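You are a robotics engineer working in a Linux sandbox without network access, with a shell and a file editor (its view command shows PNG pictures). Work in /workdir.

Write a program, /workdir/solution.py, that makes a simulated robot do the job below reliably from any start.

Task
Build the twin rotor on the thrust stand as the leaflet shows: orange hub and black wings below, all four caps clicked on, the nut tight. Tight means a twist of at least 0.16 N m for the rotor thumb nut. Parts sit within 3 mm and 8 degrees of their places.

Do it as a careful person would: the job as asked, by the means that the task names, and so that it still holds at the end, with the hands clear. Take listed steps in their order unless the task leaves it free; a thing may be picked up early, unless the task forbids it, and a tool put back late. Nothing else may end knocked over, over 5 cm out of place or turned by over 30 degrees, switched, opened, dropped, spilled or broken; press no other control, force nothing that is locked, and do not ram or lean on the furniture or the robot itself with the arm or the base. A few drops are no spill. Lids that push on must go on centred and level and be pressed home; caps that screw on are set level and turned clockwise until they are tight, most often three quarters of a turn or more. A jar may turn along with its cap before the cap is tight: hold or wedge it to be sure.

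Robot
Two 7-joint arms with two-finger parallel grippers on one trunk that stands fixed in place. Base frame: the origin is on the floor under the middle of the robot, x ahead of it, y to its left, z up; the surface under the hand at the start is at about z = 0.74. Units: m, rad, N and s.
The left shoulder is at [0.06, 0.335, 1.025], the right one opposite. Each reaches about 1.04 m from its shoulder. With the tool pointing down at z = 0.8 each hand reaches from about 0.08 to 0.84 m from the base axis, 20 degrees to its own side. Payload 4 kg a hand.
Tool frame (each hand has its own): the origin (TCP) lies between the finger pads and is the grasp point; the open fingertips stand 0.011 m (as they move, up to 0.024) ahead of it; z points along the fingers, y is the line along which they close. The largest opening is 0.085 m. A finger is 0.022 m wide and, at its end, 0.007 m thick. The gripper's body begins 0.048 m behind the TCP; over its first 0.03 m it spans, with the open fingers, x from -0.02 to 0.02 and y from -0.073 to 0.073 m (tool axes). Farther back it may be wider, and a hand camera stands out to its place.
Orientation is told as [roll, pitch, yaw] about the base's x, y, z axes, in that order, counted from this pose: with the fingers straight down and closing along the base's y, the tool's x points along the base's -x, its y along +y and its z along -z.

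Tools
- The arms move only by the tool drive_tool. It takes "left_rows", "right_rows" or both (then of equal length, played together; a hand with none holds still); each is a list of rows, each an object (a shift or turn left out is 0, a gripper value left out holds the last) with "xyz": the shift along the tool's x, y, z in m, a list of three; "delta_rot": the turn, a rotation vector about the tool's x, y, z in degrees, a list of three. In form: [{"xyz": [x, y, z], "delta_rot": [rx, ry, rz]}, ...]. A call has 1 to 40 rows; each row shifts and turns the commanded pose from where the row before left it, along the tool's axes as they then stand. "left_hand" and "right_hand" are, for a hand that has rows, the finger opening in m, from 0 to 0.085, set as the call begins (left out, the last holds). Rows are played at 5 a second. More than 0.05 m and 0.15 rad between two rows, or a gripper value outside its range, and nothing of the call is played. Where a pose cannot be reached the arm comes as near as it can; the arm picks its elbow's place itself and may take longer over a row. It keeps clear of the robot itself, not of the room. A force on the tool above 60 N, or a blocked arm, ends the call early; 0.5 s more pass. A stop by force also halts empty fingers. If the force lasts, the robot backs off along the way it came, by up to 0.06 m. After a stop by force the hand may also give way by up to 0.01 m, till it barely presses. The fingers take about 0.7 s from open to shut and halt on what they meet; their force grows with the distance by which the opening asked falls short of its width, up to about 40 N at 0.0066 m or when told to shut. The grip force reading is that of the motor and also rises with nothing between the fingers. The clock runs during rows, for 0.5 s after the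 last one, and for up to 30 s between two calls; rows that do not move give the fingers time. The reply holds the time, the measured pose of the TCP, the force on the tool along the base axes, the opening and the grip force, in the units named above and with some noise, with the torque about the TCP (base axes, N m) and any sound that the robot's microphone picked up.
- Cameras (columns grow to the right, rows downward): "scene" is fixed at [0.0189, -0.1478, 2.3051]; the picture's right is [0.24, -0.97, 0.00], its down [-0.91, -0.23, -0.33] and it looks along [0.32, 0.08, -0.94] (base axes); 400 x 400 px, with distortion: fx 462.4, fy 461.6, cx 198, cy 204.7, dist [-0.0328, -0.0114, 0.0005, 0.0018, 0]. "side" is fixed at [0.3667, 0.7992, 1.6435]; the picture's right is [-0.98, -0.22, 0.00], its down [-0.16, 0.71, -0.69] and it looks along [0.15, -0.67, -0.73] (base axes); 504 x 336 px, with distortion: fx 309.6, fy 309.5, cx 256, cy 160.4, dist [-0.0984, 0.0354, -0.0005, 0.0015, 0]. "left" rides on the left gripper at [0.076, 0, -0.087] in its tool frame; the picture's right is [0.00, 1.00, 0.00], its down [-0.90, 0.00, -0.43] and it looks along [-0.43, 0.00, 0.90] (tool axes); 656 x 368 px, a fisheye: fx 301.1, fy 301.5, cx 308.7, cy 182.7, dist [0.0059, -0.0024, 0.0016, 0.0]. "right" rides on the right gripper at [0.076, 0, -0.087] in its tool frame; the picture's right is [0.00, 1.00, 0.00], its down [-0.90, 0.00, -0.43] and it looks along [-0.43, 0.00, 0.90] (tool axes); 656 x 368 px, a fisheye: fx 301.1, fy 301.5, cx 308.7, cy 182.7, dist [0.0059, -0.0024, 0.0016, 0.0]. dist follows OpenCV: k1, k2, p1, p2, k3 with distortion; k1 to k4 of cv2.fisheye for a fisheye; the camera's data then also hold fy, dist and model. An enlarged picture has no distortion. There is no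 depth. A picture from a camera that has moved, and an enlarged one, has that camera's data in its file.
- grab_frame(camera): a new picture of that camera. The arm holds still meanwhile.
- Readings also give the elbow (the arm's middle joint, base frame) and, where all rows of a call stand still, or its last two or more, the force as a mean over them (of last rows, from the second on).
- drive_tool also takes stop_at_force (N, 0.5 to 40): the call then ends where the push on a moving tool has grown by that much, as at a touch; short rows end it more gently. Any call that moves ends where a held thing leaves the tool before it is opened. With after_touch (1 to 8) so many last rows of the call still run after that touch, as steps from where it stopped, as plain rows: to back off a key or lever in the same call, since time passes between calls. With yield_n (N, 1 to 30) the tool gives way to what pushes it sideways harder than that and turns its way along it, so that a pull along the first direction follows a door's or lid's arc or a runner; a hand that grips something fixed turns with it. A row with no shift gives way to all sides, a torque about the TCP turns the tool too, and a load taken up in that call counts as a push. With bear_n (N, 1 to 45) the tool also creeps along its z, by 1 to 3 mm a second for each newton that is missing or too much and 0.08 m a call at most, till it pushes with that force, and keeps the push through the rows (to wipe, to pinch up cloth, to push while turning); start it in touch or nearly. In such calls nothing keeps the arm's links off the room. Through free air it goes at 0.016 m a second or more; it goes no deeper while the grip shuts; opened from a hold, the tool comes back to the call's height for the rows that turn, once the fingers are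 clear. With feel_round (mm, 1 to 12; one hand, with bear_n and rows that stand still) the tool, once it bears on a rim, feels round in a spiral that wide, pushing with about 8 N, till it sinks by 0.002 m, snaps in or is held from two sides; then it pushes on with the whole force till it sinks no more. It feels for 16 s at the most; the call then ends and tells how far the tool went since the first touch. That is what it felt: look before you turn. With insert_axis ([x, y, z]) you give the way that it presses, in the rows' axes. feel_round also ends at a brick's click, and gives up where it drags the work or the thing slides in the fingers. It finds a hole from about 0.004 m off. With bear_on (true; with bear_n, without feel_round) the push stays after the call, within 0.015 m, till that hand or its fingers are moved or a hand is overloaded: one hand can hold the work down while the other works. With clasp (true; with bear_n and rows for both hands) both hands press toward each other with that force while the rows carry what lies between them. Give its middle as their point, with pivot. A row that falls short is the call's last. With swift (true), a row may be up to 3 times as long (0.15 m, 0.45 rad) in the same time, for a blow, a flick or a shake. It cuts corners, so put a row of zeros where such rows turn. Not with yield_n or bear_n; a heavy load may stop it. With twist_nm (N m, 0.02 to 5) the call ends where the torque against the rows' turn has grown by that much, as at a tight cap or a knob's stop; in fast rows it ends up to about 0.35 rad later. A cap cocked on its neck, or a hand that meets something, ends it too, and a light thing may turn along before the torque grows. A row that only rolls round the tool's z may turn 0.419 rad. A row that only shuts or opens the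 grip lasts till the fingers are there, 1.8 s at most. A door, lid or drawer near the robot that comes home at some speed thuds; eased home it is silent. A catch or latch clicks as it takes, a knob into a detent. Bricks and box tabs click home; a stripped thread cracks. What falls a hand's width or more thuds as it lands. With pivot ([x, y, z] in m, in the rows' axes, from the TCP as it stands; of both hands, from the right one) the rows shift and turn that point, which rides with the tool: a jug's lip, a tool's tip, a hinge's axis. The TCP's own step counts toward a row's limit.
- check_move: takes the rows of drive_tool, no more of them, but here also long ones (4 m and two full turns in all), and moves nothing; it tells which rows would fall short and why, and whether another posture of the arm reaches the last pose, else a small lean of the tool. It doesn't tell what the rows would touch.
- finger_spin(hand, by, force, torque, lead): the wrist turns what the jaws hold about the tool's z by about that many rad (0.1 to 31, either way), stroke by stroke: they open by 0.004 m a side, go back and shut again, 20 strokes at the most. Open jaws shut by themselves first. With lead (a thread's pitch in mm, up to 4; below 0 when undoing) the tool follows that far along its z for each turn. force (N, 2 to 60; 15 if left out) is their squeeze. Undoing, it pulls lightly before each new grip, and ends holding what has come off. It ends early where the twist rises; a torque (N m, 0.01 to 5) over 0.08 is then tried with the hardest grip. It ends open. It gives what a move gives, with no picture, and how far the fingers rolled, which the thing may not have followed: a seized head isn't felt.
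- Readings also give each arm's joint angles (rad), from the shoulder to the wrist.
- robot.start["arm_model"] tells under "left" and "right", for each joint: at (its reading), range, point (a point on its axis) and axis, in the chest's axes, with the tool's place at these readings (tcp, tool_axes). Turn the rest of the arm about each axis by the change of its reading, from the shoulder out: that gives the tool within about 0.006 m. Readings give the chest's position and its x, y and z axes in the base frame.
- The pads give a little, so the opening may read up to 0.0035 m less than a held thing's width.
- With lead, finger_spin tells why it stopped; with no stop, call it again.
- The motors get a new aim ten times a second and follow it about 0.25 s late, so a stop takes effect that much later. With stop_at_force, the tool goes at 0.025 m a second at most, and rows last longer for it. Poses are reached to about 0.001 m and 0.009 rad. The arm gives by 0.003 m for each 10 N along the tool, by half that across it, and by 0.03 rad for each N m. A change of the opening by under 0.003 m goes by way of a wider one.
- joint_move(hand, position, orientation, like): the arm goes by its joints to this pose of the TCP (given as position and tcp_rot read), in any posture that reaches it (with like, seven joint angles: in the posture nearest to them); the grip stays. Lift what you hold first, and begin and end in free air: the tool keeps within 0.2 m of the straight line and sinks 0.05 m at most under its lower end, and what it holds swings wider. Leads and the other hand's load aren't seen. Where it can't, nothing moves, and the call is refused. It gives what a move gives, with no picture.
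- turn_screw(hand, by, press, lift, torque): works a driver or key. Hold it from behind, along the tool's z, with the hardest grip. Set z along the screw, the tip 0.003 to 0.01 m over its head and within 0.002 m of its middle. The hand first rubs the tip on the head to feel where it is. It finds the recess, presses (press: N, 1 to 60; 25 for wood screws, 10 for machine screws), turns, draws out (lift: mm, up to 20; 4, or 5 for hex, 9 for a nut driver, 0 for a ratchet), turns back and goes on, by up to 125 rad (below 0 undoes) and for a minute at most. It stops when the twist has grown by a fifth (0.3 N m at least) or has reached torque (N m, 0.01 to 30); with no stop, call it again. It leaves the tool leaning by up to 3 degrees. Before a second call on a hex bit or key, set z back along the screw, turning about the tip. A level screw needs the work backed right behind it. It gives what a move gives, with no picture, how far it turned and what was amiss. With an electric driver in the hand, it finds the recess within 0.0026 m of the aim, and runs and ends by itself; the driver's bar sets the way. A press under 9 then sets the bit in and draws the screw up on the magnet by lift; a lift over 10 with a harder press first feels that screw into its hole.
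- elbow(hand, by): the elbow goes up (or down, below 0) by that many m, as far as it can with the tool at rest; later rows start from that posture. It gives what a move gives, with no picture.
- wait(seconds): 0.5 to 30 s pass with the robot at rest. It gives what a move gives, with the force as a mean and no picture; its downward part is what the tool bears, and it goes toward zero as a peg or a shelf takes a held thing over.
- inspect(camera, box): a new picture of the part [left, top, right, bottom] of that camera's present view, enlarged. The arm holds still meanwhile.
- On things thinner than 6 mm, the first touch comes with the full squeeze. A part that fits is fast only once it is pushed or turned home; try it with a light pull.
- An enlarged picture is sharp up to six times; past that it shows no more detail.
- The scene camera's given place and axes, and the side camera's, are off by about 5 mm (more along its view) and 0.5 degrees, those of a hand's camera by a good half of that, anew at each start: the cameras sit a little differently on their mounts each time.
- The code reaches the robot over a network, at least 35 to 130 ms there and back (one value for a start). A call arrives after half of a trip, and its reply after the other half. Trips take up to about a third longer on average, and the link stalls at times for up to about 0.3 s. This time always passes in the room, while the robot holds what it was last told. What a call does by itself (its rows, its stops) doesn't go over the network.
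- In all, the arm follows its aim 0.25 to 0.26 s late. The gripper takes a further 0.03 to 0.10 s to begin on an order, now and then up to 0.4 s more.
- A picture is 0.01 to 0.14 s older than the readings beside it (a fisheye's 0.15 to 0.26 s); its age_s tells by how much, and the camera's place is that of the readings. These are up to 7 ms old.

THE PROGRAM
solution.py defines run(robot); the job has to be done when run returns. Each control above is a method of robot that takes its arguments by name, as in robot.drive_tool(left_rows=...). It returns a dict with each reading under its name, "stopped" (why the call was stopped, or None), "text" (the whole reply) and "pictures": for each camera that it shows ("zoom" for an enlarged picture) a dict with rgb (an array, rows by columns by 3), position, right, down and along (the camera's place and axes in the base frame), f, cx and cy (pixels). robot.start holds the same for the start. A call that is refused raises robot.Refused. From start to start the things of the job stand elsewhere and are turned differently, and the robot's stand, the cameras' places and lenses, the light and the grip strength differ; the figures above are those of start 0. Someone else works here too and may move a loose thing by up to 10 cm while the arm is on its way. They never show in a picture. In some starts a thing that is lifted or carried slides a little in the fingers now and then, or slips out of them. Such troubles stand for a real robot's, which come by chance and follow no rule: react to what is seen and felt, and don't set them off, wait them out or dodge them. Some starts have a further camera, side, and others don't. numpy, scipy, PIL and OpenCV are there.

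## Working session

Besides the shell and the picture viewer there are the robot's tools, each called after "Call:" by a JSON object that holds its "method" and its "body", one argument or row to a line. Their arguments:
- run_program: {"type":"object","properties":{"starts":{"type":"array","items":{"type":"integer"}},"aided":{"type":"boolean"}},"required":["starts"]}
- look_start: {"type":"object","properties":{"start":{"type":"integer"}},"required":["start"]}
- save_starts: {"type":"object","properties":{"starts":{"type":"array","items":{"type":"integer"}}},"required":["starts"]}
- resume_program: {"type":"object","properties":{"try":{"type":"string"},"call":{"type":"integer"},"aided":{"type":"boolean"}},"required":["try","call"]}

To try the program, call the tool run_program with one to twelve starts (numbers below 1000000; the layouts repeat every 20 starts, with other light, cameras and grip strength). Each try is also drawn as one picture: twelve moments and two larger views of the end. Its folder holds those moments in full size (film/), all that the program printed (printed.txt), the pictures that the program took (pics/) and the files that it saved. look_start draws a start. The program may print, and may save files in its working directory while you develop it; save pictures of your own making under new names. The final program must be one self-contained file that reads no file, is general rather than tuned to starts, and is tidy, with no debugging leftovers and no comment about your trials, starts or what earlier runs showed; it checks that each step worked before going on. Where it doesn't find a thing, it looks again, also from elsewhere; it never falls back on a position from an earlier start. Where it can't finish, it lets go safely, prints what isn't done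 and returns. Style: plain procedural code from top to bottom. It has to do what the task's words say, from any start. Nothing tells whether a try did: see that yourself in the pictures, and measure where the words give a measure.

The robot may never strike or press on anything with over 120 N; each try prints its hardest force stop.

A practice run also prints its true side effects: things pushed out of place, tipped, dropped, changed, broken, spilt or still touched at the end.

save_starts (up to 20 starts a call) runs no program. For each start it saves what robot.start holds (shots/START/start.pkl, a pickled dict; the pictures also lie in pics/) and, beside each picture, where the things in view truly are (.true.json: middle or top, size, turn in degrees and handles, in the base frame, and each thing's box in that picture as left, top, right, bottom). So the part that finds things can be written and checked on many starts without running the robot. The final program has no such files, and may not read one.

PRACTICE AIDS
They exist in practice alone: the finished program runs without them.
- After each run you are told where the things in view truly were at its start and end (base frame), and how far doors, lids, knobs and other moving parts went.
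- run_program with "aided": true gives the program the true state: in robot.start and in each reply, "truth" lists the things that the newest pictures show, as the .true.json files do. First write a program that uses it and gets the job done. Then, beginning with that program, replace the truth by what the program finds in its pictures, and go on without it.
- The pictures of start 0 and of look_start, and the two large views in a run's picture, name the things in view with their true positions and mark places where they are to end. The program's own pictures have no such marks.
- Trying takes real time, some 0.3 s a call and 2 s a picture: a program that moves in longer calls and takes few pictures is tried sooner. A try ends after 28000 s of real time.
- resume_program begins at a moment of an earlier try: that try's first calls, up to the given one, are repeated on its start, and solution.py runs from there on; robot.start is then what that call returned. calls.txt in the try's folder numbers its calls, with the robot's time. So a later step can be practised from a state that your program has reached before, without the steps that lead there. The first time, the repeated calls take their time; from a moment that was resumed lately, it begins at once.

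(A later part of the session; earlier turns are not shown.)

```bash
cd /workdir; cat src/a_head.py src/b_shapes.py src/c_arms.py
```

```text
"""Builds the twin rotor on the thrust stand, in the order of the leaflet.

The hand cameras survey the table and are calibrated on the stand's four screws. Each part is
then located by fitting its edges, gripped, measured again in the fingers, lowered onto the
shaft or its pin under force control, and checked in a picture before the next one is taken.

A pose is [x, y, z, roll, pitch, yaw]; a frame is a 4 x 4 matrix. A part's own frame has its
origin at the bottom of its bore. Units are m, rad and N.
"""
import cv2
import numpy as np
from scipy import ndimage
from scipy.optimize import least_squares
from scipy.spatial import Delaunay, KDTree
from scipy.spatial.transform import Rotation

MM = 0.001
DEG = np.pi / 180
HANDS = ("left", "right")
SIDE = {"left": 1, "right": -1}
TABLE = 0.74

world = {}
arms = {hand: {} for hand in HANDS}


# ---------------------------------------------------------------- frames

def wrap(angle, period=2 * np.pi):
    return (angle + period / 2) % period - period / 2


def unit(vectors):
    return vectors / (np.linalg.norm(vectors, axis=-1, keepdims=True) + 1e-12)


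def frame(x=0.0, y=0.0, z=0.0, roll=0.0, pitch=0.0, yaw=0.0):
    """The frame of a pose; arrays give a stack of frames."""
    values = np.stack(np.broadcast_arrays(x, y, z, roll, pitch, yaw), -1).astype(float)
    result = np.zeros(values.shape[:-1] + (4, 4))
    turns = Rotation.from_euler("xyz", values[..., 3:].reshape(-1, 3)).as_matrix()
    result[..., :3, :3] = turns.reshape(values.shape[:-1] + (3, 3))
    result[..., :3, 3] = values[..., :3]
    result[..., 3, 3] = 1
    return result


def inverse(place):
    return np.linalg.inv(place)


def carried(place, points):
    """Points given in a frame, expressed in that frame's parent."""
    return points @ np.swapaxes(place[..., :3, :3], -1, -2) + place[..., None, :3, 3]


def heading(place):
    return np.arctan2(place[..., 1, 0], place[..., 0, 0])


def lean(place):
    return np.arccos(np.clip(place[..., 2, 2], -1, 1))


def gap(first, second):
    """Horizontal distance between the origins of two frames."""
    return np.linalg.norm(first[..., :2, 3] - second[..., :2, 3], axis=-1)


FINGERS_DOWN = np.diag([-1.0, 1.0, -1.0, 1.0])


def tool_frame(pose):
    return frame(*np.moveaxis(np.asarray(pose, float), -1, 0)) @ FINGERS_DOWN


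def tool_pose(place, yaw_near=0.0):
    """The pose of a tool frame, with the yaw wound to lie nearest to yaw_near."""
    turns = (place @ FINGERS_DOWN)[..., :3, :3]
    angles = Rotation.from_matrix(turns.reshape(-1, 3, 3)).as_euler("xyz")
    angles = angles.reshape(turns.shape[:-1])
    angles[..., 2] = yaw_near + wrap(angles[..., 2] - yaw_near)
    return np.concatenate([place[..., :3, 3], angles], -1)


def shifted(pose, dx=0.0, dy=0.0, dz=0.0):
    result = np.array(pose, float)
    result[..., 0] += dx
    result[..., 1] += dy
    result[..., 2] += dz
    return result


# ---------------------------------------------------------------- shapes (given in mm)

def post(radius, bottom, top, x=0.0, y=0.0):
    return "post", np.array([x, y, radius, bottom, top]) * MM


def block(x0, x1, y0, y1, z0, z1):
    return "block", np.sort([[x0, y0, z0], [x1, y1, z1]], axis=0) * MM


def ring(radius, z, x=0.0, y=0.0):
    """Points and tangents along a level circle."""
    angles = np.linspace(0, 2 * np.pi, int(16 + 2.5 * radius), endpoint=False)
    cos, sin = np.cos(angles), np.sin(angles)
    points = np.c_[x + radius * cos, y + radius * sin, np.full(len(angles), z)] * MM
    return points, np.c_[-sin, cos, np.zeros(len(angles))]


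def line(*corners):
    """Points and tangents along straight pieces from corner to corner."""
    corners = np.array(corners, float)
    points, tangents = [], []
    for start, end in zip(corners, corners[1:]):
        count = max(1, int(np.linalg.norm(end - start) / 2.2))
        points.append(start + np.outer((np.arange(count) + 0.5) / count, end - start))
        tangents.append(np.tile(unit(end - start), (count, 1)))
    return np.vstack(points) * MM, np.vstack(tangents)


def block_edges(solid):
    (x0, y0, z0), (x1, y1, z1) = solid[1] / MM
    corners = [(x0, y0), (x1, y0), (x1, y1), (x0, y1)]
    rims = [line(*[(x, y, z) for x, y in corners + corners[:1]]) for z in (z0, z1)]
    return rims + [line((x, y, z0), (x, y, z1)) for x, y in corners]


def shape(solids, marks=(), plain=(), bulk=(), dome=np.inf):
    """Solids show their edges and hide others, marks are further edges, plain solids only hide.

    Bulk is further room that the thing takes up. Above the height dome it is rounded, so that
    its edges show on the far side only.
    """
    edges = list(marks)
    for solid in solids:
        if solid[0] == "block":
            edges += block_edges(solid)
        else:
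            x, y, radius, bottom, top = solid[1] / MM
            edges += [ring(radius, bottom, x, y), ring(radius, top, x, y)]
    bulk = [*solids, *plain, *bulk]
    ends = np.vstack([size if kind == "block" else
                      [[*size[:2] - size[2], size[3]], [*size[:2] + size[2], size[4]]]
                      for kind, size in bulk])
    return {"solids": [*solids, *plain], "bulk": bulk, "dome": dome * MM,
            "corners": np.stack(np.meshgrid(*zip(ends.min(0), ends.max(0))), -1).reshape(-1, 3),
            "posts": [size for kind, size in solids if kind == "post"],
            "points": np.vstack([edge[0] for edge in edges]),
            "tangents": np.vstack([edge[1] for edge in edges])}


PIN_RADIUS, PIN_TOP, HUB_FLOOR, ROOT_HEIGHT = 30 * MM, 28 * MM, 6 * MM, 12 * MM
BLADE = [(36, 9.4, 7, 1.0), (47, 14.5, 7.2, 2.5), (71, 16.7, 7, 2.5), (111, 14.2, 7, 1.5),
         (130, 12.3, 7, 1.25), (146.5, 9.8, 6.5, 0.75), (150.2, 4.5, 7, 0.5)]


def wing_shape(twist):
    """BLADE lists distance from the bore, half width, height and the rise of the leading edge."""
    left = [(x, half, z + twist * rise) for x, half, z, rise in BLADE]
    right = [(x, -half, z - twist * rise) for x, half, z, rise in BLADE]
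    top = ROOT_HEIGHT / MM
    tip_border = line(left[4], (BLADE[4][0], 0, 8.5), right[4])
    return shape([block(-9, 34, -8, 8, 0, top)],
                 [ring(3.25, 0), ring(3.25, top), line(*left, *right[::-1]), tip_border],
                 plain=[block(34, 42, -8, 8, 6, 8), block(42, 128, -11, 11, 6.5, 7.5)],
                 bulk=[block(34, 42, -11, 11, 3, 11), block(42, 150, -16, 16, 4, 10)])


def hub_shape():
    walls = [block(22 * a, 46 * a, 8.7 * b, 11.3 * b, 6, 14) for a in (-1, 1) for b in (-1, 1)]
    pins = [post(3, 6, 27, x) for x in (-30, 30)]
    return shape([post(11, 6, 33.7), block(-46, 46, -11.3, 11.3, 0, 6)] + walls + pins,
                 [ring(5.5, 0), ring(5.5, 34)])


def panel_shape():
    cells = [line((-38, -38, 3), (38, -38, 3), (38, 38, 3), (-38, 38, 3), (-38, -38, 3))]
    return shape([post(12, 3, 15.7), block(-40, 40, -40, 40, 0, 3)], [ring(5.5, 16)] + cells)


def leaflet_shape():
    """A board that leans back from its lower edge; steps stand in for its slope."""
    face = line((0, -212, 0), (0, 212, 0), (148, 212, 264), (148, -212, 264), (0, -212, 0))
    steps = np.linspace(0, 1, 9)[1:]
    return shape([], [face], [block(148 * k, 160, -212, 212, 0, 264 * k) for k in steps],
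                 [block(148 * k - 24, 170, -220, 220, 0, 264 * k + 5) for k in steps])


SHAPES = {
    "motor": shape([post(22, 0.3, 19.7)], [ring(radius, z) for radius in (5.5, 9, 19)
                                           for z in (0, 20)] + [ring(22, 8), ring(22, 12)]),
    "spacer": shape([post(11, 0.5, 19.4)], [ring(radius, z) for radius in (6.3, 10.4) for z in (0, 20)]),
    "cap": shape([post(7.85, 0.4, 13.5)], [ring(3.2, 0.45), ring(7.85, 9.6)], dome=13),
    "nut": shape([post(15.55, 3.8, 16)], [ring(4.7, 0), ring(9, 0), ring(4.7, 16)], [post(9, 0, 3.8)]),
    "panel": panel_shape(),
    "orange hub": hub_shape(),
    "blue hub": hub_shape(),
    "black wing": wing_shape(-1),
    "white wing": wing_shape(1),
    "rest": shape([block(-70, 70, -55, 55, 0, 5)],
                  bulk=[block(57 * end, 63 * end, -55, 55, 0, 10) for end in (-1, 1)]),
    "leaflet": leaflet_shape(),
    "wall": shape([block(395, 500, -900, 900, 0, 900)]),
}

SCREWS = np.array([[x, y, 15.1] for x in (-44, 44) for y in (-64, 64)]) * MM
FLANGE, SHOULDER, SHAFT_TIP = 40 * MM, 184 * MM, 198.5 * MM
SHAPES["stand"] = shape(
    [block(-55, 55, -75, 75, 0, 12), block(-14, 14, -32, 32, 12, 34), post(20, 34, 40)],
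    [ring(radius, 15.1, x, y) for x, y, _ in SCREWS / MM for radius in (2.2, 4.7)],
    [post(5, 40, SHAFT_TIP / MM)])


def tip_reach(opening):
    """How far the fingertips stand ahead of the tool's origin."""
    return np.sqrt(0.05715 ** 2 - (opening / 2 - 0.0051) ** 2) - 0.0325


def finger_solids(opening):
    tip, half = tip_reach(opening) / MM, opening / 2 / MM
    solids = []
    for side in (-1, 1):
        solids += [block(-11, 11, side * half, side * (half + 7), tip - 38, tip),
                   block(-11, 11, side * (half + 7), side * (half + 14), tip - 44, tip - 6),
                   block(-15, 15, side * half, side * (half + 32), tip - 58, tip - 39),
                   block(-20, 20, side * min(half, 9), side * 68, -85, tip - 56)]
    return solids


HAND_SOLIDS = [block(-20, 20, -42, 42, -100, -48), post(38, -350, -98), post(55, -365, -255),
               block(-55, -30, -17, 17, -123, -82), block(62, 99, -15, 15, -118, -82),
               block(35, 65, -8, 8, -128, -100), block(30, 80, -48, 48, -176, -134)]


def hidden(solids, points, eye, swell):
    """Which points are out of the eye's sight behind the solids, grown all round by swell."""
    rays = eye - points
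    rays[np.abs(rays) < 1e-9] = 1e-9
    result = np.zeros(len(points), bool)
    for kind, size in solids:
        if kind == "block":
            cuts = np.stack([size[0] - swell - points, size[1] + swell - points]) / rays
            enter, leave = cuts.min(0).max(1), cuts.max(0).min(1)
        else:
            offset, flat = points[:, :2] - size[:2], rays[:, :2]
            a, b = (flat ** 2).sum(1), (offset * flat).sum(1)
            root = np.sqrt(np.maximum(
                b * b - a * ((offset ** 2).sum(1) - (size[2] + swell) ** 2), 0))
            cuts = (np.array([[size[3] - swell], [size[4] + swell]]) - points[:, 2]) / rays[:, 2]
            enter = np.maximum((-b - root) / a, cuts.min(0))
            leave = np.minimum((-b + root) / a, cuts.max(0))
        result |= np.maximum(enter, 0) < np.minimum(leave, 1)
    return result


# ---------------------------------------------------------------- moving and looking

MOUNT = frame(0.0764, 0, -0.087, 0, -25.49 * DEG, 0) @ frame(yaw=90 * DEG)
# The covariance of the tool's place and turn about the commanded ones.
SCATTER = np.diag(np.repeat([0.6 * MM, 0.2 * DEG], 3) ** 2)


class Setback(Exception):
    """Something went otherwise than planned: the hand has to draw back and look again."""


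def note(reply):
    """Keeps the readings of a reply."""
    for hand, arm in arms.items():
        arm.update(tool=tool_frame(np.r_[reply[hand + "_position"], reply[hand + "_tcp_rot"]]),
                   width=reply[hand + "_width"], force=np.array(reply[hand + "_ft_force"]),
                   joints=np.array(reply[hand + "_joint angles"]))
    return reply


def restart_aim(hand, yaw_near):
    """After a move that no rows account for, only the reading tells the commanded pose."""
    arms[hand].update(aim=tool_pose(arms[hand]["tool"], yaw_near), spread=2 * SCATTER)


def correct_aim(hand, start):
    """Weighs the reading after a move from start into the aim, as a Kalman filter does."""
    arm, lever = arms[hand], np.eye(6)
    aim, tool = tool_frame(arm["aim"]), arm["tool"]
    lever[:3, 3:] = np.cross(np.eye(3), aim[:3, 3] - start[:3]).T
    spread = lever @ arm["spread"] @ lever.T + 0.03 * SCATTER
    unrest = min(4.0, 0.7 + (np.linalg.norm(aim[:3, 3] - start[:3]) / 0.15) ** 2)
    gain = spread @ np.linalg.inv(spread + SCATTER * (unrest + arm["force"] @ arm["force"] / 8))
    turn = Rotation.from_matrix(tool[:3, :3] @ aim[:3, :3].T).as_rotvec()
    change = gain @ np.r_[tool[:3, 3] - aim[:3, 3], turn]
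    innovation(hand, np.r_[tool[:3, 3] - aim[:3, 3], turn], spread)  # dev
    aim[:3, 3] += change[:3]
    aim[:3, :3] = Rotation.from_rotvec(change[3:]).as_matrix() @ aim[:3, :3]
    arm.update(aim=tool_pose(aim, arm["aim"][5]), spread=spread - gain @ spread)


def between(poses, step=0.047, turn=0.14):
    """Poses in small steps along straight pieces, from the first of the given ones to the last."""
    result = [poses[0]]
    for start, end in zip(poses, poses[1:]):
        change = end - start
        count = int(max(np.linalg.norm(change[:3]) / step, np.linalg.norm(change[3:]) / turn)) + 1
        result += [start + change * (k + 1) / count for k in range(count)]
    return np.array(result)


def apart(poses, tool):
    """How far poses are from a tool frame; a turn counts as it moves a point 0.14 m away."""
    return np.linalg.norm((tool_frame(poses) - tool) * [0.1, 0.1, 0.1, 1], axis=(-1, -2))


def rows_along(start, poses):
    """Rows from a pose through others, rounded as the robot rounds them, and where they end."""
    rows, aim = [], tool_frame(start)
    for tool in tool_frame(poses):
        move = inverse(aim) @ tool
        shift = move[:3, 3].round(4)
        turn = Rotation.from_matrix(move[:3, :3]).as_rotvec(degrees=True).round(2)
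        rows.append({"xyz": shift.tolist(), "delta_rot": turn.tolist()})
        move[:3, 3], move[:3, :3] = shift, Rotation.from_rotvec(turn, degrees=True).as_matrix()
        aim = aim @ move
    return rows, tool_pose(aim, poses[-1][5])


def drive(robot, hand, goals, rest=0, opening=None, step=0.047, **options):
    """Moves the tool through the goals and then holds it still for some rows.

    Rows count from the commanded pose, which is kept as the arm's aim.
    """
    arm = arms[hand]
    poses = between([arm["aim"], *goals], step)
    poses = np.vstack([poses, np.tile(poses[-1], (rest, 1))])
    if opening is not None:
        options[hand + "_hand"] = float(np.clip(opening, 0, 0.085))
    for first in range(0, len(poses) - 1, 40):
        piece = poses[first:first + 41]
        rows, end = rows_along(arm["aim"], piece[1:])
        reply = note(robot.drive_tool(**{hand + "_rows": rows}, **options))
        arm["aim"] = end
        if reply["stopped"] or "out of reach" in reply["text"]:
            restart_aim(hand, piece[apart(piece, arm["tool"]).argmin(), 5])
            return reply
    correct_aim(hand, poses[0])
    return reply


def travel(robot, hand, goals, **options):
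    """A move that has to arrive."""
    reply = drive(robot, hand, goals, **options)
    if reply["stopped"]:
        raise Setback(reply["stopped"].split(";")[0])
    if apart(goals[-1], arms[hand]["tool"]) > 0.015:
        raise Setback("the arm fell short")


def snap(robot, hand, point, radius):
    """An enlarged picture of a ball about a point, from where the hand rests."""
    lens = arms[hand]["lens"]
    rows, columns = lens["rgb"].shape[:2]
    local = carried(inverse(arms[hand]["tool"] @ MOUNT), np.array([point]))[0]
    distance = np.linalg.norm(local)
    spot = (lens["cx"], lens["cy"]) + lens["f"] * np.arccos(local[2] / distance) * unit(local[:2])
    half = np.clip(lens["f"] * np.arctan(radius / distance), 30, 210) * np.ones(2)
    half[1] = min(half[1], rows / 2 - 1)
    spot = np.clip(spot, half, (columns, rows) - half)
    box = [int(value) for value in (*(spot - half), *(spot + half))]
    zoom = robot.inspect(camera=hand, box=box)["pictures"]["zoom"]
    picture = {"hand": hand, "image": zoom["rgb"], "f": zoom["f"],
               "centre": np.array([zoom["cx"], zoom["cy"]]),
               "axes": np.array([zoom["right"], zoom["down"], zoom["along"]]).T,
               "reading": arms[hand]["tool"], "width": arms[hand]["width"],
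               "tones": np.sqrt(zoom["rgb"].astype(np.float32) / 255)}
    return placed_picture(picture, arms[hand]["calibration"])


def placed_picture(picture, calibration):
    """A picture with the frames of its camera and its tool.

    The calibration holds the camera's offset on its mount (six values) and the turn of the
    axes that come with the pictures (three values).
    """
    tool = picture["reading"].copy()
    turned = Rotation.from_rotvec(calibration[6:]).as_matrix() @ picture["axes"]
    tool[:3, :3] = turned @ MOUNT[:3, :3].T
    return dict(picture, tool=tool, frame=tool @ MOUNT @ frame(*calibration[:6]),
                screens=[(finger_solids(picture["width"]) + HAND_SOLIDS[:1], tool)])
```

```bash
cd /workdir; cat src/d_fit.py src/e_find.py src/e_pose.py
```

```text
# ---------------------------------------------------------------- fitting a shape's edges

def pixels(picture, points):
    """Where points of the base frame appear in a picture."""
    local = (points - picture["frame"][:3, 3]) @ picture["frame"][:3, :3]
    return picture["centre"] + picture["f"] * local[..., :2] / np.maximum(local[..., 2:], 1e-3)


def in_picture(picture, spots, border=3):
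    rows, columns = picture["image"].shape[:2]
    return ((spots > border) & (spots < np.array([columns, rows]) - 1 - border)).all(-1)


def sample(image, spots):
    spots = spots.astype(np.float32)
    return cv2.remap(image, spots[..., 0], spots[..., 1], cv2.INTER_LINEAR,
                     borderMode=cv2.BORDER_REPLICATE)


def pixel_size(picture, place):
    depth = (place[:3, 3] - picture["frame"][:3, 3]) @ picture["frame"][:3, 2]
    return max(depth, 0.05) / picture["f"]


def visible_edges(model, place, picture, screens):
    """The edge points that a picture can show (in the part's frame), and their image normals."""
    eye = picture["frame"][None, :3, 3]
    local_eye = carried(inverse(place), eye)[0]
    edges = [(model["points"], model["tangents"])]
    for x, y, radius, bottom, top in model["posts"]:
        away = local_eye[:2] - (x, y)
        spread = np.arccos(min(1.0, radius / np.linalg.norm(away)))
        for angle in np.arctan2(away[1], away[0]) + np.array([-spread, spread]):
            flank = np.array([x + radius * np.cos(angle), y + radius * np.sin(angle)]) / MM
            edges.append(line((*flank, bottom / MM), (*flank, top / MM)))
    points, tangents = (np.vstack(column) for column in zip(*edges))
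    sight = unit(local_eye - points)
    keep = np.linalg.norm(np.cross(sight, tangents), axis=1) > 0.3
    if local_eye[2] > model["dome"]:
        keep &= (points[:, 2] < model["dome"]) | ((points * sight)[:, :2].sum(1) < 0)
    keep &= ~hidden(model["solids"], points, local_eye, -0.1 * MM)
    placed = carried(place, points)
    for solids, where in list(screens) + picture["screens"]:
        back = inverse(where)
        keep &= ~hidden(solids, carried(back, placed), carried(back, eye)[0], 0.3 * MM)
    spots = pixels(picture, placed)
    keep &= in_picture(picture, spots)
    along = unit(pixels(picture, carried(place, points + 1e-4 * tangents)) - spots)
    return points[keep], np.c_[-along[:, 1], along[:, 0]][keep]


def nearest_edges(picture, spots, normals, span):
    """Offset along each normal to the strongest edge within span pixels, and its strength."""
    offsets = np.arange(-int(span) - 3, int(span) + 4)
    along = np.c_[normals[:, 1], -normals[:, 0]]
    across = spots[:, None] + offsets[:, None] * normals[:, None]
    profile = sum(sample(picture["tones"], across + k * along[:, None]) for k in (-1.5, 0, 1.5)) / 3
    slope = np.linalg.norm(ndimage.gaussian_filter1d(profile, 0.9, axis=1, order=1), axis=2)
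    peaks = (slope[:, 1:-1] >= slope[:, :-2]) & (slope[:, 1:-1] > slope[:, 2:])
    worth = peaks * slope[:, 1:-1] * np.exp(-(offsets[1:-1] / span) ** 2)
    best, rows = worth.argmax(1) + 1, np.arange(len(spots))
    before, peak, after = (slope[rows, best + k] for k in (-1, 0, 1))
    fine = np.clip(0.5 * (before - after) / np.minimum(before - 2 * peak + after, -1e-6), -1, 1)
    return offsets[best] + fine, peak * peaks[rows, best - 1]


def fit(model, place, pictures, sigma, screens=(), prior=None, pivot=None,
        spans=(2.5, 1.5, 1.0, 0.6, 0.6)):
    """Moves a shape onto the edges in the pictures; returns its frame and the share of edges seen.

    sigma is how far (mm, degrees) it may be from prior, along the axes of the frame pivot;
    spans are the search widths in mm, one for each round.
    """
    prior = place if prior is None else prior
    pivot = prior if pivot is None else pivot
    sigma = np.array(sigma, float) * np.repeat([MM, DEG], 3) + 1e-7
    base = inverse(pivot) @ prior
    start = inverse(pivot) @ place @ inverse(base)
    change = np.r_[start[:3, 3], Rotation.from_matrix(start[:3, :3]).as_euler("xyz")]
    nudges = np.vstack([np.zeros(6), 1e-5 * np.eye(6)])
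    share = 0.0
    for span in spans:
        places = pivot @ frame(*(change + nudges).T) @ base
        slopes, misses, strengths, sizes = [], [], [], []
        for picture in pictures:
            points, normals = visible_edges(model, places[0], picture, screens)
            if len(points):
                size = pixel_size(picture, places[0])
                spots = pixels(picture, carried(places, points))
                miss, strength = nearest_edges(picture, spots[0], normals,
                                               max(2.0, span * MM / size))
                slopes.append(((spots[1:] - spots[0]) * normals).sum(2).T * size / 1e-5)
                misses.append(miss * size)
                strengths.append(strength)
                sizes.append(np.full(len(points), size))
        if sum(map(len, misses)) < 12:
            return place, 0.0
        slope, miss, strength, size = map(np.concatenate, (slopes, misses, strengths, sizes))
        noise = np.maximum(0.25 * span * MM, 0.6 * size)
        step = np.zeros(6)
        for _ in range(5):
            left = miss - slope @ step
            weight = strength / (strength + 0.02) / (1 + (left / noise) ** 2) / (4 * noise) ** 2
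            step = np.linalg.solve(slope.T * weight @ slope + np.diag(sigma ** -2),
                                   slope.T @ (weight * miss) - change / sigma ** 2)
        change = change + step
        share = np.mean((np.abs(left) < np.maximum(0.45 * MM, 1.2 * size)) & (strength > 0.008))
    return pivot @ frame(*change) @ base, share


def evidence(model, place, pictures, screens):
    """How much pictures speak for a frame: each edge point that is met adds to it, others take.

    The shape may shift a little for each picture, as the camera's places aren't quite exact.
    """
    total = 0.0
    for picture in pictures:
        own, _ = fit(model, place, [picture], [0.4, 0.4, 0.4, 0, 0, 0], screens, spans=(1, 0.6))
        points, normals = visible_edges(model, own, picture, screens)
        if len(points):
            size, spots = pixel_size(picture, own), pixels(picture, carried(own, points))
            miss, strength = nearest_edges(picture, spots, normals, max(2.0, MM / size))
            total += ((strength > 0.008) * np.exp(-(miss * size / (0.35 * MM)) ** 2) - 0.33).sum()
    return total


def best_places(model, places, pictures, step, screens=(), count=1):
    """Those of many frames, about step apart, whose edges match the pictures best."""
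    middle = places[len(places) // 2]
    total = np.zeros(len(places))
    for picture in pictures:
        points, normals = visible_edges(model, middle, picture, screens)
        if len(points) < 12:
            continue
        every = len(points) // 120 + 1
        points, normals = points[::every], normals[::every].astype(np.float32)
        blur = max(0.8, 0.45 * step / pixel_size(picture, middle))
        smooth = cv2.GaussianBlur(picture["tones"], (0, 0), blur)
        spots = pixels(picture, carried(places, points))
        ahead, behind = (sample(smooth, spots + k * blur * normals) for k in (1, -1))
        contrast = np.linalg.norm(ahead - behind, axis=2) * in_picture(picture, spots)
        total += (contrast / (contrast + 0.06)).mean(1)
    return places[np.argsort(-total)[:count]]


def grid(*ranges):
    """Frames on a grid; each of the six ranges is 0 or (reach, step), in mm or degrees."""
    axes = [np.arange(-(span[0] // span[1]), span[0] // span[1] + 1) * span[1] * scale
            if span else np.zeros(1) for span, scale in zip(ranges, np.repeat([MM, DEG], 3))]
    return frame(*(values.ravel() for values in np.meshgrid(*axes, indexing="ij")))


# ---------------------------------------------------------------- finding things by their colours

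def dots(xs, ys, z):
    return np.array([[x, y, z] for x in xs for y in ys]) * MM


def hoop(radius, z):
    return ring(radius, z)[0][::int(2 + radius / 4)]


def hub_looks(colour):
    return [(colour, dots([41], [0], 6)), (colour, hoop(8.3, 34)),
            (colour, dots([-43, -38, -18, 18, 38, 43], [-6, 0, 6], 8)),
            ("not " + colour, dots([-52, 52], [-5, 5], 3)),
            ("not " + colour, dots([-40, -30, 30, 40], [-20, 20], 6))]


def wing_looks(colour, tip):
    return [(tip, dots([140], [0], 5)), (tip, dots([134, 140, 146], [-4, 4], 7)),
            (colour, dots([55, 75, 95, 115, 124], [-8, 0, 8], 8)),
            (colour, dots([8, 16, 24, 32], [-3, 3], 11)),
            ("not " + tip, dots([135, 145, 156], [-17, 17], 5))]


def on_leaflet(ups, ys):
    return np.array([[148 * up, y, 264 * up] for up in ups for y in ys]) * MM


# What each thing looks like from above: patches of points with their colour.
LOOKS = {
    "leaflet": [("white", on_leaflet([0.03], [0])),
                ("white", on_leaflet([0.04, 0.1], range(-200, 201, 25))),
                ("white", on_leaflet([0.05, 0.1, 0.2, 0.3, 0.4], [-200, 200])),
                ("not white", dots([-12], range(-200, 201, 50), 0)),
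                ("not white", on_leaflet([0.02, 0.06, 0.1], [-226])),
                ("not white", on_leaflet([0.02, 0.06, 0.1], [226]))],
    "rest": [("wood", dots([0], [40], 5)), ("wood", dots([-62, 62], [-45, -20, 0, 20, 45], 5)),
             ("wood", dots([-40, -15, 15, 40], [-47, 47], 5)),
             ("not wood", dots([-78, 78], [-45, -20, 20, 45], 3)),
             ("not wood", dots([-55, -20, 20, 55], [-63, 63], 3))],
    "stand": [("black", dots([38], [0], 12)), ("black", dots([-50, 50], [-45, -20, 20, 45], 12)),
              ("black", dots([-25, 0, 25], [-69, 69], 12)), ("metal", dots([-7, 7], [-25, 25], 34)),
              ("not black", dots([-64, 64], [-60, -20, 20, 60], 3)),
              ("not black", dots([-40, 0, 40], [-84, 84], 3))],
    "panel": [("shade", dots([0], [0], 16)), ("metal", hoop(8.7, 16)),
              ("brown", dots([-32, -16, 0, 16, 32], [-32, 32], 3)),
              ("brown", dots([-32, 32], [-16, 0, 16], 3)), ("brown", hoop(20, 3))],
    "orange hub": hub_looks("orange"),
    "blue hub": hub_looks("blue"),
    "motor": [("shade", dots([0], [0], 20)), ("coil", hoop(14, 20)), ("not coil", hoop(29, 8)),
              ("shade", hoop(21, 17)), ("not coil", dots([-3, 3], [-3, 3], 20))],
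    "black wing": wing_looks("black", "orange"),
    "white wing": wing_looks("white", "blue"),
    "nut": [("yellow", dots([10], [0], 16)), ("yellow", hoop(12, 16)), ("not yellow", hoop(24, 8))],
    "cap": [("red", dots([0], [0], 14)), ("red", hoop(4.5, 14)), ("not red", hoop(15, 7))],
    "spacer": [("shade", dots([0], [0], 20)), ("shade", hoop(2.5, 20)), ("metal", hoop(8.3, 20)),
               ("not coil", hoop(15, 18)), ("not black", hoop(24, 8)), ("not white", hoop(17, 10))],
}
FURNITURE = ("stand", "leaflet", "rest", "wall")
# The turn after which a thing looks the same again; 0 for round things.
PERIOD = {"leaflet": 2 * np.pi, "rest": np.pi, "stand": np.pi, "panel": np.pi / 2,
          "orange hub": np.pi, "blue hub": np.pi, "black wing": 2 * np.pi, "white wing": 2 * np.pi,
          "motor": 0, "nut": 0, "cap": 0, "spacer": 0}


def table_grey(pictures):
    colours = np.vstack([picture["image"][:340:4, ::4].reshape(-1, 3) for picture in pictures])
    plain = (colours.max(1) < 1.35 * colours.min(1)) & (colours.min(1) > 60)
    return np.percentile(colours[plain], 60, axis=0).astype(np.float32)


def colour_maps(picture):
    """For each colour, how well each pixel has it (0 to 1), in the light of the table's grey."""
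    if "colours" not in picture:
        balanced = picture["image"] / arms[picture["hand"]]["grey"]
        hue, sat, value = cv2.split(cv2.cvtColor(balanced, cv2.COLOR_RGB2HSV))

        def ramp(values, zero, one):
            return np.clip((values - zero) / (one - zero), 0, 1)

        def tint(middle, width):
            return ramp(np.abs(wrap(hue - middle, 360)), width + 3, width)

        vivid, pale = ramp(sat, 0.25, 0.4), ramp(sat, 0.3, 0.15)
        corners = np.sqrt(np.abs(cv2.cornerMinEigenVal(np.sqrt(value), 15)))
        picture["colours"] = {
            "red": tint(0, 7) * vivid * ramp(value, 0.4, 0.7), "yellow": tint(42, 5) * vivid,
            "orange": tint(18, 5) * vivid, "blue": tint(222, 12) * vivid,
            "wood": tint(34, 8) * ramp(sat, 0.2, 0.3),
            "brown": tint(13, 11) * ramp(sat, 0.08, 0.2),
            "coil": cv2.dilate(tint(23, 12) * ramp(sat, 0.15, 0.3), np.ones((3, 3))),
            "black": ramp(value, 0.85, 0.6) * pale, "white": ramp(value, 1.1, 1.35) * pale,
            "shade": ramp(value, 1.0, 0.65), "metal": ramp(value, 0.45, 0.75) * pale,
            "busy": ramp(corners, 0.008, 0.05) * pale}
    return picture["colours"]


def colour_at(picture, colour, points):
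    spots = pixels(picture, points)
    columns, rows = np.moveaxis(np.clip(spots + 0.5, 0, len(picture["image"]) - 1).astype(int), -1, 0)
    values = colour_maps(picture)[colour.removeprefix("not ")][rows, columns]
    return (1 - values if colour.startswith("not ") else values) * in_picture(picture, spots)


def colour_score(kind, picture, places):
    score = 1.0
    for colour, points in LOOKS[kind][1:]:
        score = score * colour_at(picture, colour, carried(places, points)).mean(-1)
    return score


def screens_of(things, extent="solids"):
    return [(SHAPES[thing["kind"]][extent], thing["place"]) for thing in things]


def in_sight(picture, points, screens, swell=0.0):
    seen = in_picture(picture, pixels(picture, points))
    for solids, where in list(screens) + picture["screens"]:
        back = inverse(where)
        eye = carried(back, picture["frame"][None, :3, 3])[0]
        seen[seen] = ~hidden(solids, carried(back, points[seen]), eye, swell)
    return seen


def colour_guesses(kind, picture, area, screens):
    """Scores and frames where the colours of a picture suggest the thing, within an area."""
    step = (5 if kind in FURNITURE else 2) * MM
    colour, (anchor,) = LOOKS[kind][0]
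    xs, ys = np.meshgrid(np.arange(*area[0], step), np.arange(*area[1], step))
    seeds = np.c_[xs.ravel(), ys.ravel(), np.full(xs.size, TABLE + anchor[2])]
    seeds = seeds[colour_at(picture, colour, seeds) > 0.5]
    seeds = seeds[in_sight(picture, seeds, screens)]
    if kind == "panel":
        seeds = seeds[colour_at(picture, "brown", seeds[:, None] + hoop(25, -13)).mean(1) > 0.5]
    if not len(seeds):
        return []
    best, yaws = np.zeros(len(seeds)), np.zeros(len(seeds))
    places = np.tile(np.eye(4), (len(seeds), 1, 1))
    turns = (-25 * DEG, 26 * DEG) if kind == "leaflet" else (0, PERIOD[kind] or DEG)
    for yaw in np.arange(*turns, 5 * DEG):
        places[:] = frame(yaw=yaw)
        places[:, :3, 3] = seeds - places[0, :3, :3] @ anchor
        score = colour_score(kind, picture, places)
        yaws[score > best] = yaw
        best = np.maximum(best, score)
    guesses = []
    while best.max() > 0.12 and len(guesses) < 8:
        index = best.argmax()
        guesses.append((best[index], frame(*seeds[index], yaw=yaws[index]) @ frame(*-anchor)))
        best[np.linalg.norm(seeds - seeds[index], axis=1) < 0.015] = 0
    return guesses


def looseness(kind):
    """How far (mm, degrees) a thing on the table may be from a first guess at it."""
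    if "wing" in kind:
        return [5, 5, 5, 8, 5, 5]
    return [5, 5, 0.3, 0, 0, 5 if PERIOD[kind] else 0]


def unrolled(place, across=None):
    """A wing's frame turned about its root till its y axis lies along across, or else level."""
    across = np.cross([0, 0, 1], place[:3, 0]) if across is None else across
    across = unit(across * np.sign(across @ place[:3, 1]))
    up = unit(np.cross(place[:3, 0], across))
    root = frame(0.015, 0, ROOT_HEIGHT / 2)
    result = place @ root
    result[:3, :3] = np.transpose([np.cross(across, up), across, up])
    return result @ inverse(root)


def middle(kind, place):
    return place @ frame(0.07 if "wing" in kind else 0.0)


def overlap(kind, place, things):
    """Whether the middle of a thing would lie in or on one of some others."""
    point = carried(middle(kind, place), np.array([[0, 0, 0.006]]))
    for thing in things:
        local = carried(inverse(thing["place"]), point)
        if distance_to(SHAPES[thing["kind"]]["bulk"], local)[0] < 0.005:
            return True
    return False


def doubts_about(kind, place):
    """How often a close look has failed to show a kind of thing at a place."""
    return sum(other == kind and gap(place, where) < 0.008 for other, where in world["doubts"])


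def find(kind, pictures, area, count, screens=()):
    """Up to count things of a kind that the pictures show on the table, the surest first."""
    guesses = [guess for picture in (pictures if count else [])
               for guess in colour_guesses(kind, picture, area, screens)]
    found, tried = [], []
    for _, guess in sorted(guesses, key=lambda guess: -guess[0])[:12 + 6 * count]:
        sure = [thing for thing in found if thing["score"] > 0.55]
        if len(sure) == count:
            break
        if overlap(kind, guess, sure) or any(gap(guess, other) < 0.006 for other in tried):
            continue
        probes = carried(guess, np.vstack([points for _, points in LOOKS[kind]]))
        views = [picture for picture in pictures if in_sight(picture, probes, screens).mean() > 0.8]
        place = guess
        if kind in FURNITURE:
            places = guess @ grid((24, 4), (24, 4), 0, 0, 0, (6, 3))
            place = best_places(SHAPES[kind], places, views, 4 * MM, screens)[0]
        place, share = fit(SHAPES[kind], place, views, looseness(kind), screens,
                           spans=(5, 4, 3, 2, 1.5, 1))
        tried += [guess, place]
        if share:
            colours = np.mean([colour_score(kind, picture, place) ** 0.5 for picture in views])
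            found.append({"kind": kind, "place": unrolled(place) if "wing" in kind else place,
                          "score": share * colours * 0.7 ** doubts_about(kind, place)})
    things = []
    for thing in sorted(found, key=lambda thing: -thing["score"]):
        if thing["score"] > 0.15 and not overlap(kind, thing["place"], things):
            things.append(thing)
    return things[:count]


# ---------------------------------------------------------------- telling how a fallen part lies

# The angles (degrees) by which a part can have tipped over and still lie at rest.
TIPS = {"motor": (0, 90, 180), "cap": (0, 90, 180), "nut": (0, 90, 180), "spacer": (0, 90),
        "orange hub": (0, 90), "blue hub": (0, 90), "black wing": (0, 180), "white wing": (0, 180),
        "panel": (0,)}
# The colour that marks a part however it lies; a wing is found by its looks either way up.
STRAY_COLOUR = {"motor": "black", "cap": "red", "nut": "yellow", "spacer": "busy",
                "orange hub": "orange", "blue hub": "blue", "panel": "brown"}


def resting(kind, tip):
    """A part's frame in a level one under its middle, with its top tipped toward that one's x."""
    turn = frame(pitch=tip * DEG) @ frame(yaw=np.pi / 2 * ("hub" in kind and tip > 0))
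    corners = carried(turn, SHAPES[kind]["corners"])
    return frame(*-corners.mean(0)[:2], -corners[:, 2].min()) @ turn


def tip_of(part):
    return min(TIPS[part["kind"]], key=lambda tip: abs(tip * DEG - lean(part["place"])))


def centre_of(kind, place):
    return carried(place, SHAPES[kind]["corners"]).mean(0)


def level_frame(kind, place):
    return frame(*centre_of(kind, place), yaw=heading(place))


def coils_shown(place, pictures):
    """How much the coils of a motor show on its top and not on its bottom."""
    total = 0.0
    for picture in pictures:
        eye = carried(inverse(place), picture["frame"][None, :3, 3])[0]
        for z, sign in ((20, 1), (0, -1)):
            if sign * unit(eye)[2] > 0.25:
                total += sign * (colour_at(picture, "coil", carried(place, hoop(14, z))).mean() - 0.3)
    return total


def settled(kind, place, pictures, screens):
    """A guess at a part fitted freely to pictures: the evidence, the share of edges, the frame."""
    model, turning = SHAPES[kind], 10 if PERIOD[kind] or 1 < lean(place) < 2 else 0
    place, share = fit(model, place, pictures, [4, 4, 4, 8, 8, turning], screens,
                       pivot=level_frame(kind, place), spans=(3, 2.5, 2, 1.5, 1, 0.6, 0.6))
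    colours = 100 * coils_shown(place, pictures) if kind == "motor" else 0.0
    return evidence(model, place, pictures, screens) + colours, share, place


def identify(kind, rough, pictures, screens):
    """The best fit of a part near a rough frame, among all the ways in which it can lie or lean."""
    model, (x, y, _), results = SHAPES[kind], centre_of(kind, rough), []
    reach = np.clip(1.2 * model["corners"][:, 1].max() / MM, 12, 26)
    shifts = grid((reach, 2), (reach, 2), (6, 3), 0, 0, 0)
    for tip in TIPS[kind]:
        period = np.pi * (1 if kind == "spacer" else 2) if tip == 90 else PERIOD[kind]
        yaws = np.arange(0, period or DEG, (12 if PERIOD[kind] else 20) * DEG)
        if "wing" in kind:
            yaws = heading(rough) + (tip + np.array([-6, 0, 6])) * DEG
        fits = []
        for yaw in yaws:
            places = frame(x, y, TABLE + 0.006, yaw=yaw) @ shifts @ resting(kind, tip)
            guess = best_places(model, places, pictures, 2 * MM, screens)[0]
            fits.append(settled(kind, guess, pictures, screens))
        results.append(max(fits, key=lambda result: result[0]))
        place, pivot = results[-1][2], level_frame(kind, results[-1][2])
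        leans = pivot @ grid((4, 2), (4, 2), (6, 3), (36, 9), (27, 9), 0) @ inverse(pivot) @ place
        results += [settled(kind, guess, pictures, screens)
                    for guess in best_places(model, leans, pictures, 2 * MM, screens, 4)]
    detail("   identify", kind, " | ".join("%.0f %.2f %.0f" % (e, s, lean(p) / DEG) for e, s, p in sorted(results, key=lambda r: -r[0])[::2]))  # dev
    return max(results, key=lambda result: result[0])


def strays(kind, pictures, area, things):
    """Rough frames where pictures show a part's colour that none of the known things accounts for."""
    if kind not in STRAY_COLOUR:
        return []
    step = 4 * MM
    xs, ys = np.meshgrid(np.arange(*area[0], step), np.arange(*area[1], step))
    points = np.c_[xs.ravel(), ys.ravel(), np.full(xs.size, TABLE + 0.012)]
    screens = screens_of((thing for thing in things if thing["kind"] not in ("rest", "wall")), "bulk")
    total, count = np.zeros(xs.size), np.zeros(xs.size)
    for picture in pictures:
        seen = in_sight(picture, points, screens, 5 * MM)
        total += seen * colour_at(picture, STRAY_COLOUR[kind], points)
        count += seen
    shown = (total / np.maximum(count, 1.5)).reshape(xs.shape)
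    width = np.ptp(SHAPES[kind]["corners"], axis=0).max() / step
    shown = ndimage.gaussian_filter(shown, width / 4) - 2 * ndimage.gaussian_filter(shown, width)
    peaks = (shown == ndimage.maximum_filter(shown, int(width) + 4)) & (shown > 0.03)
    order = np.argsort(-shown[peaks])
    log("   strays", kind, np.c_[xs[peaks], ys[peaks], shown[peaks]][order[:5]].round(3).tolist())  # dev
    return list(frame(xs[peaks], ys[peaks], TABLE)[order]) if peaks.any() else []
```

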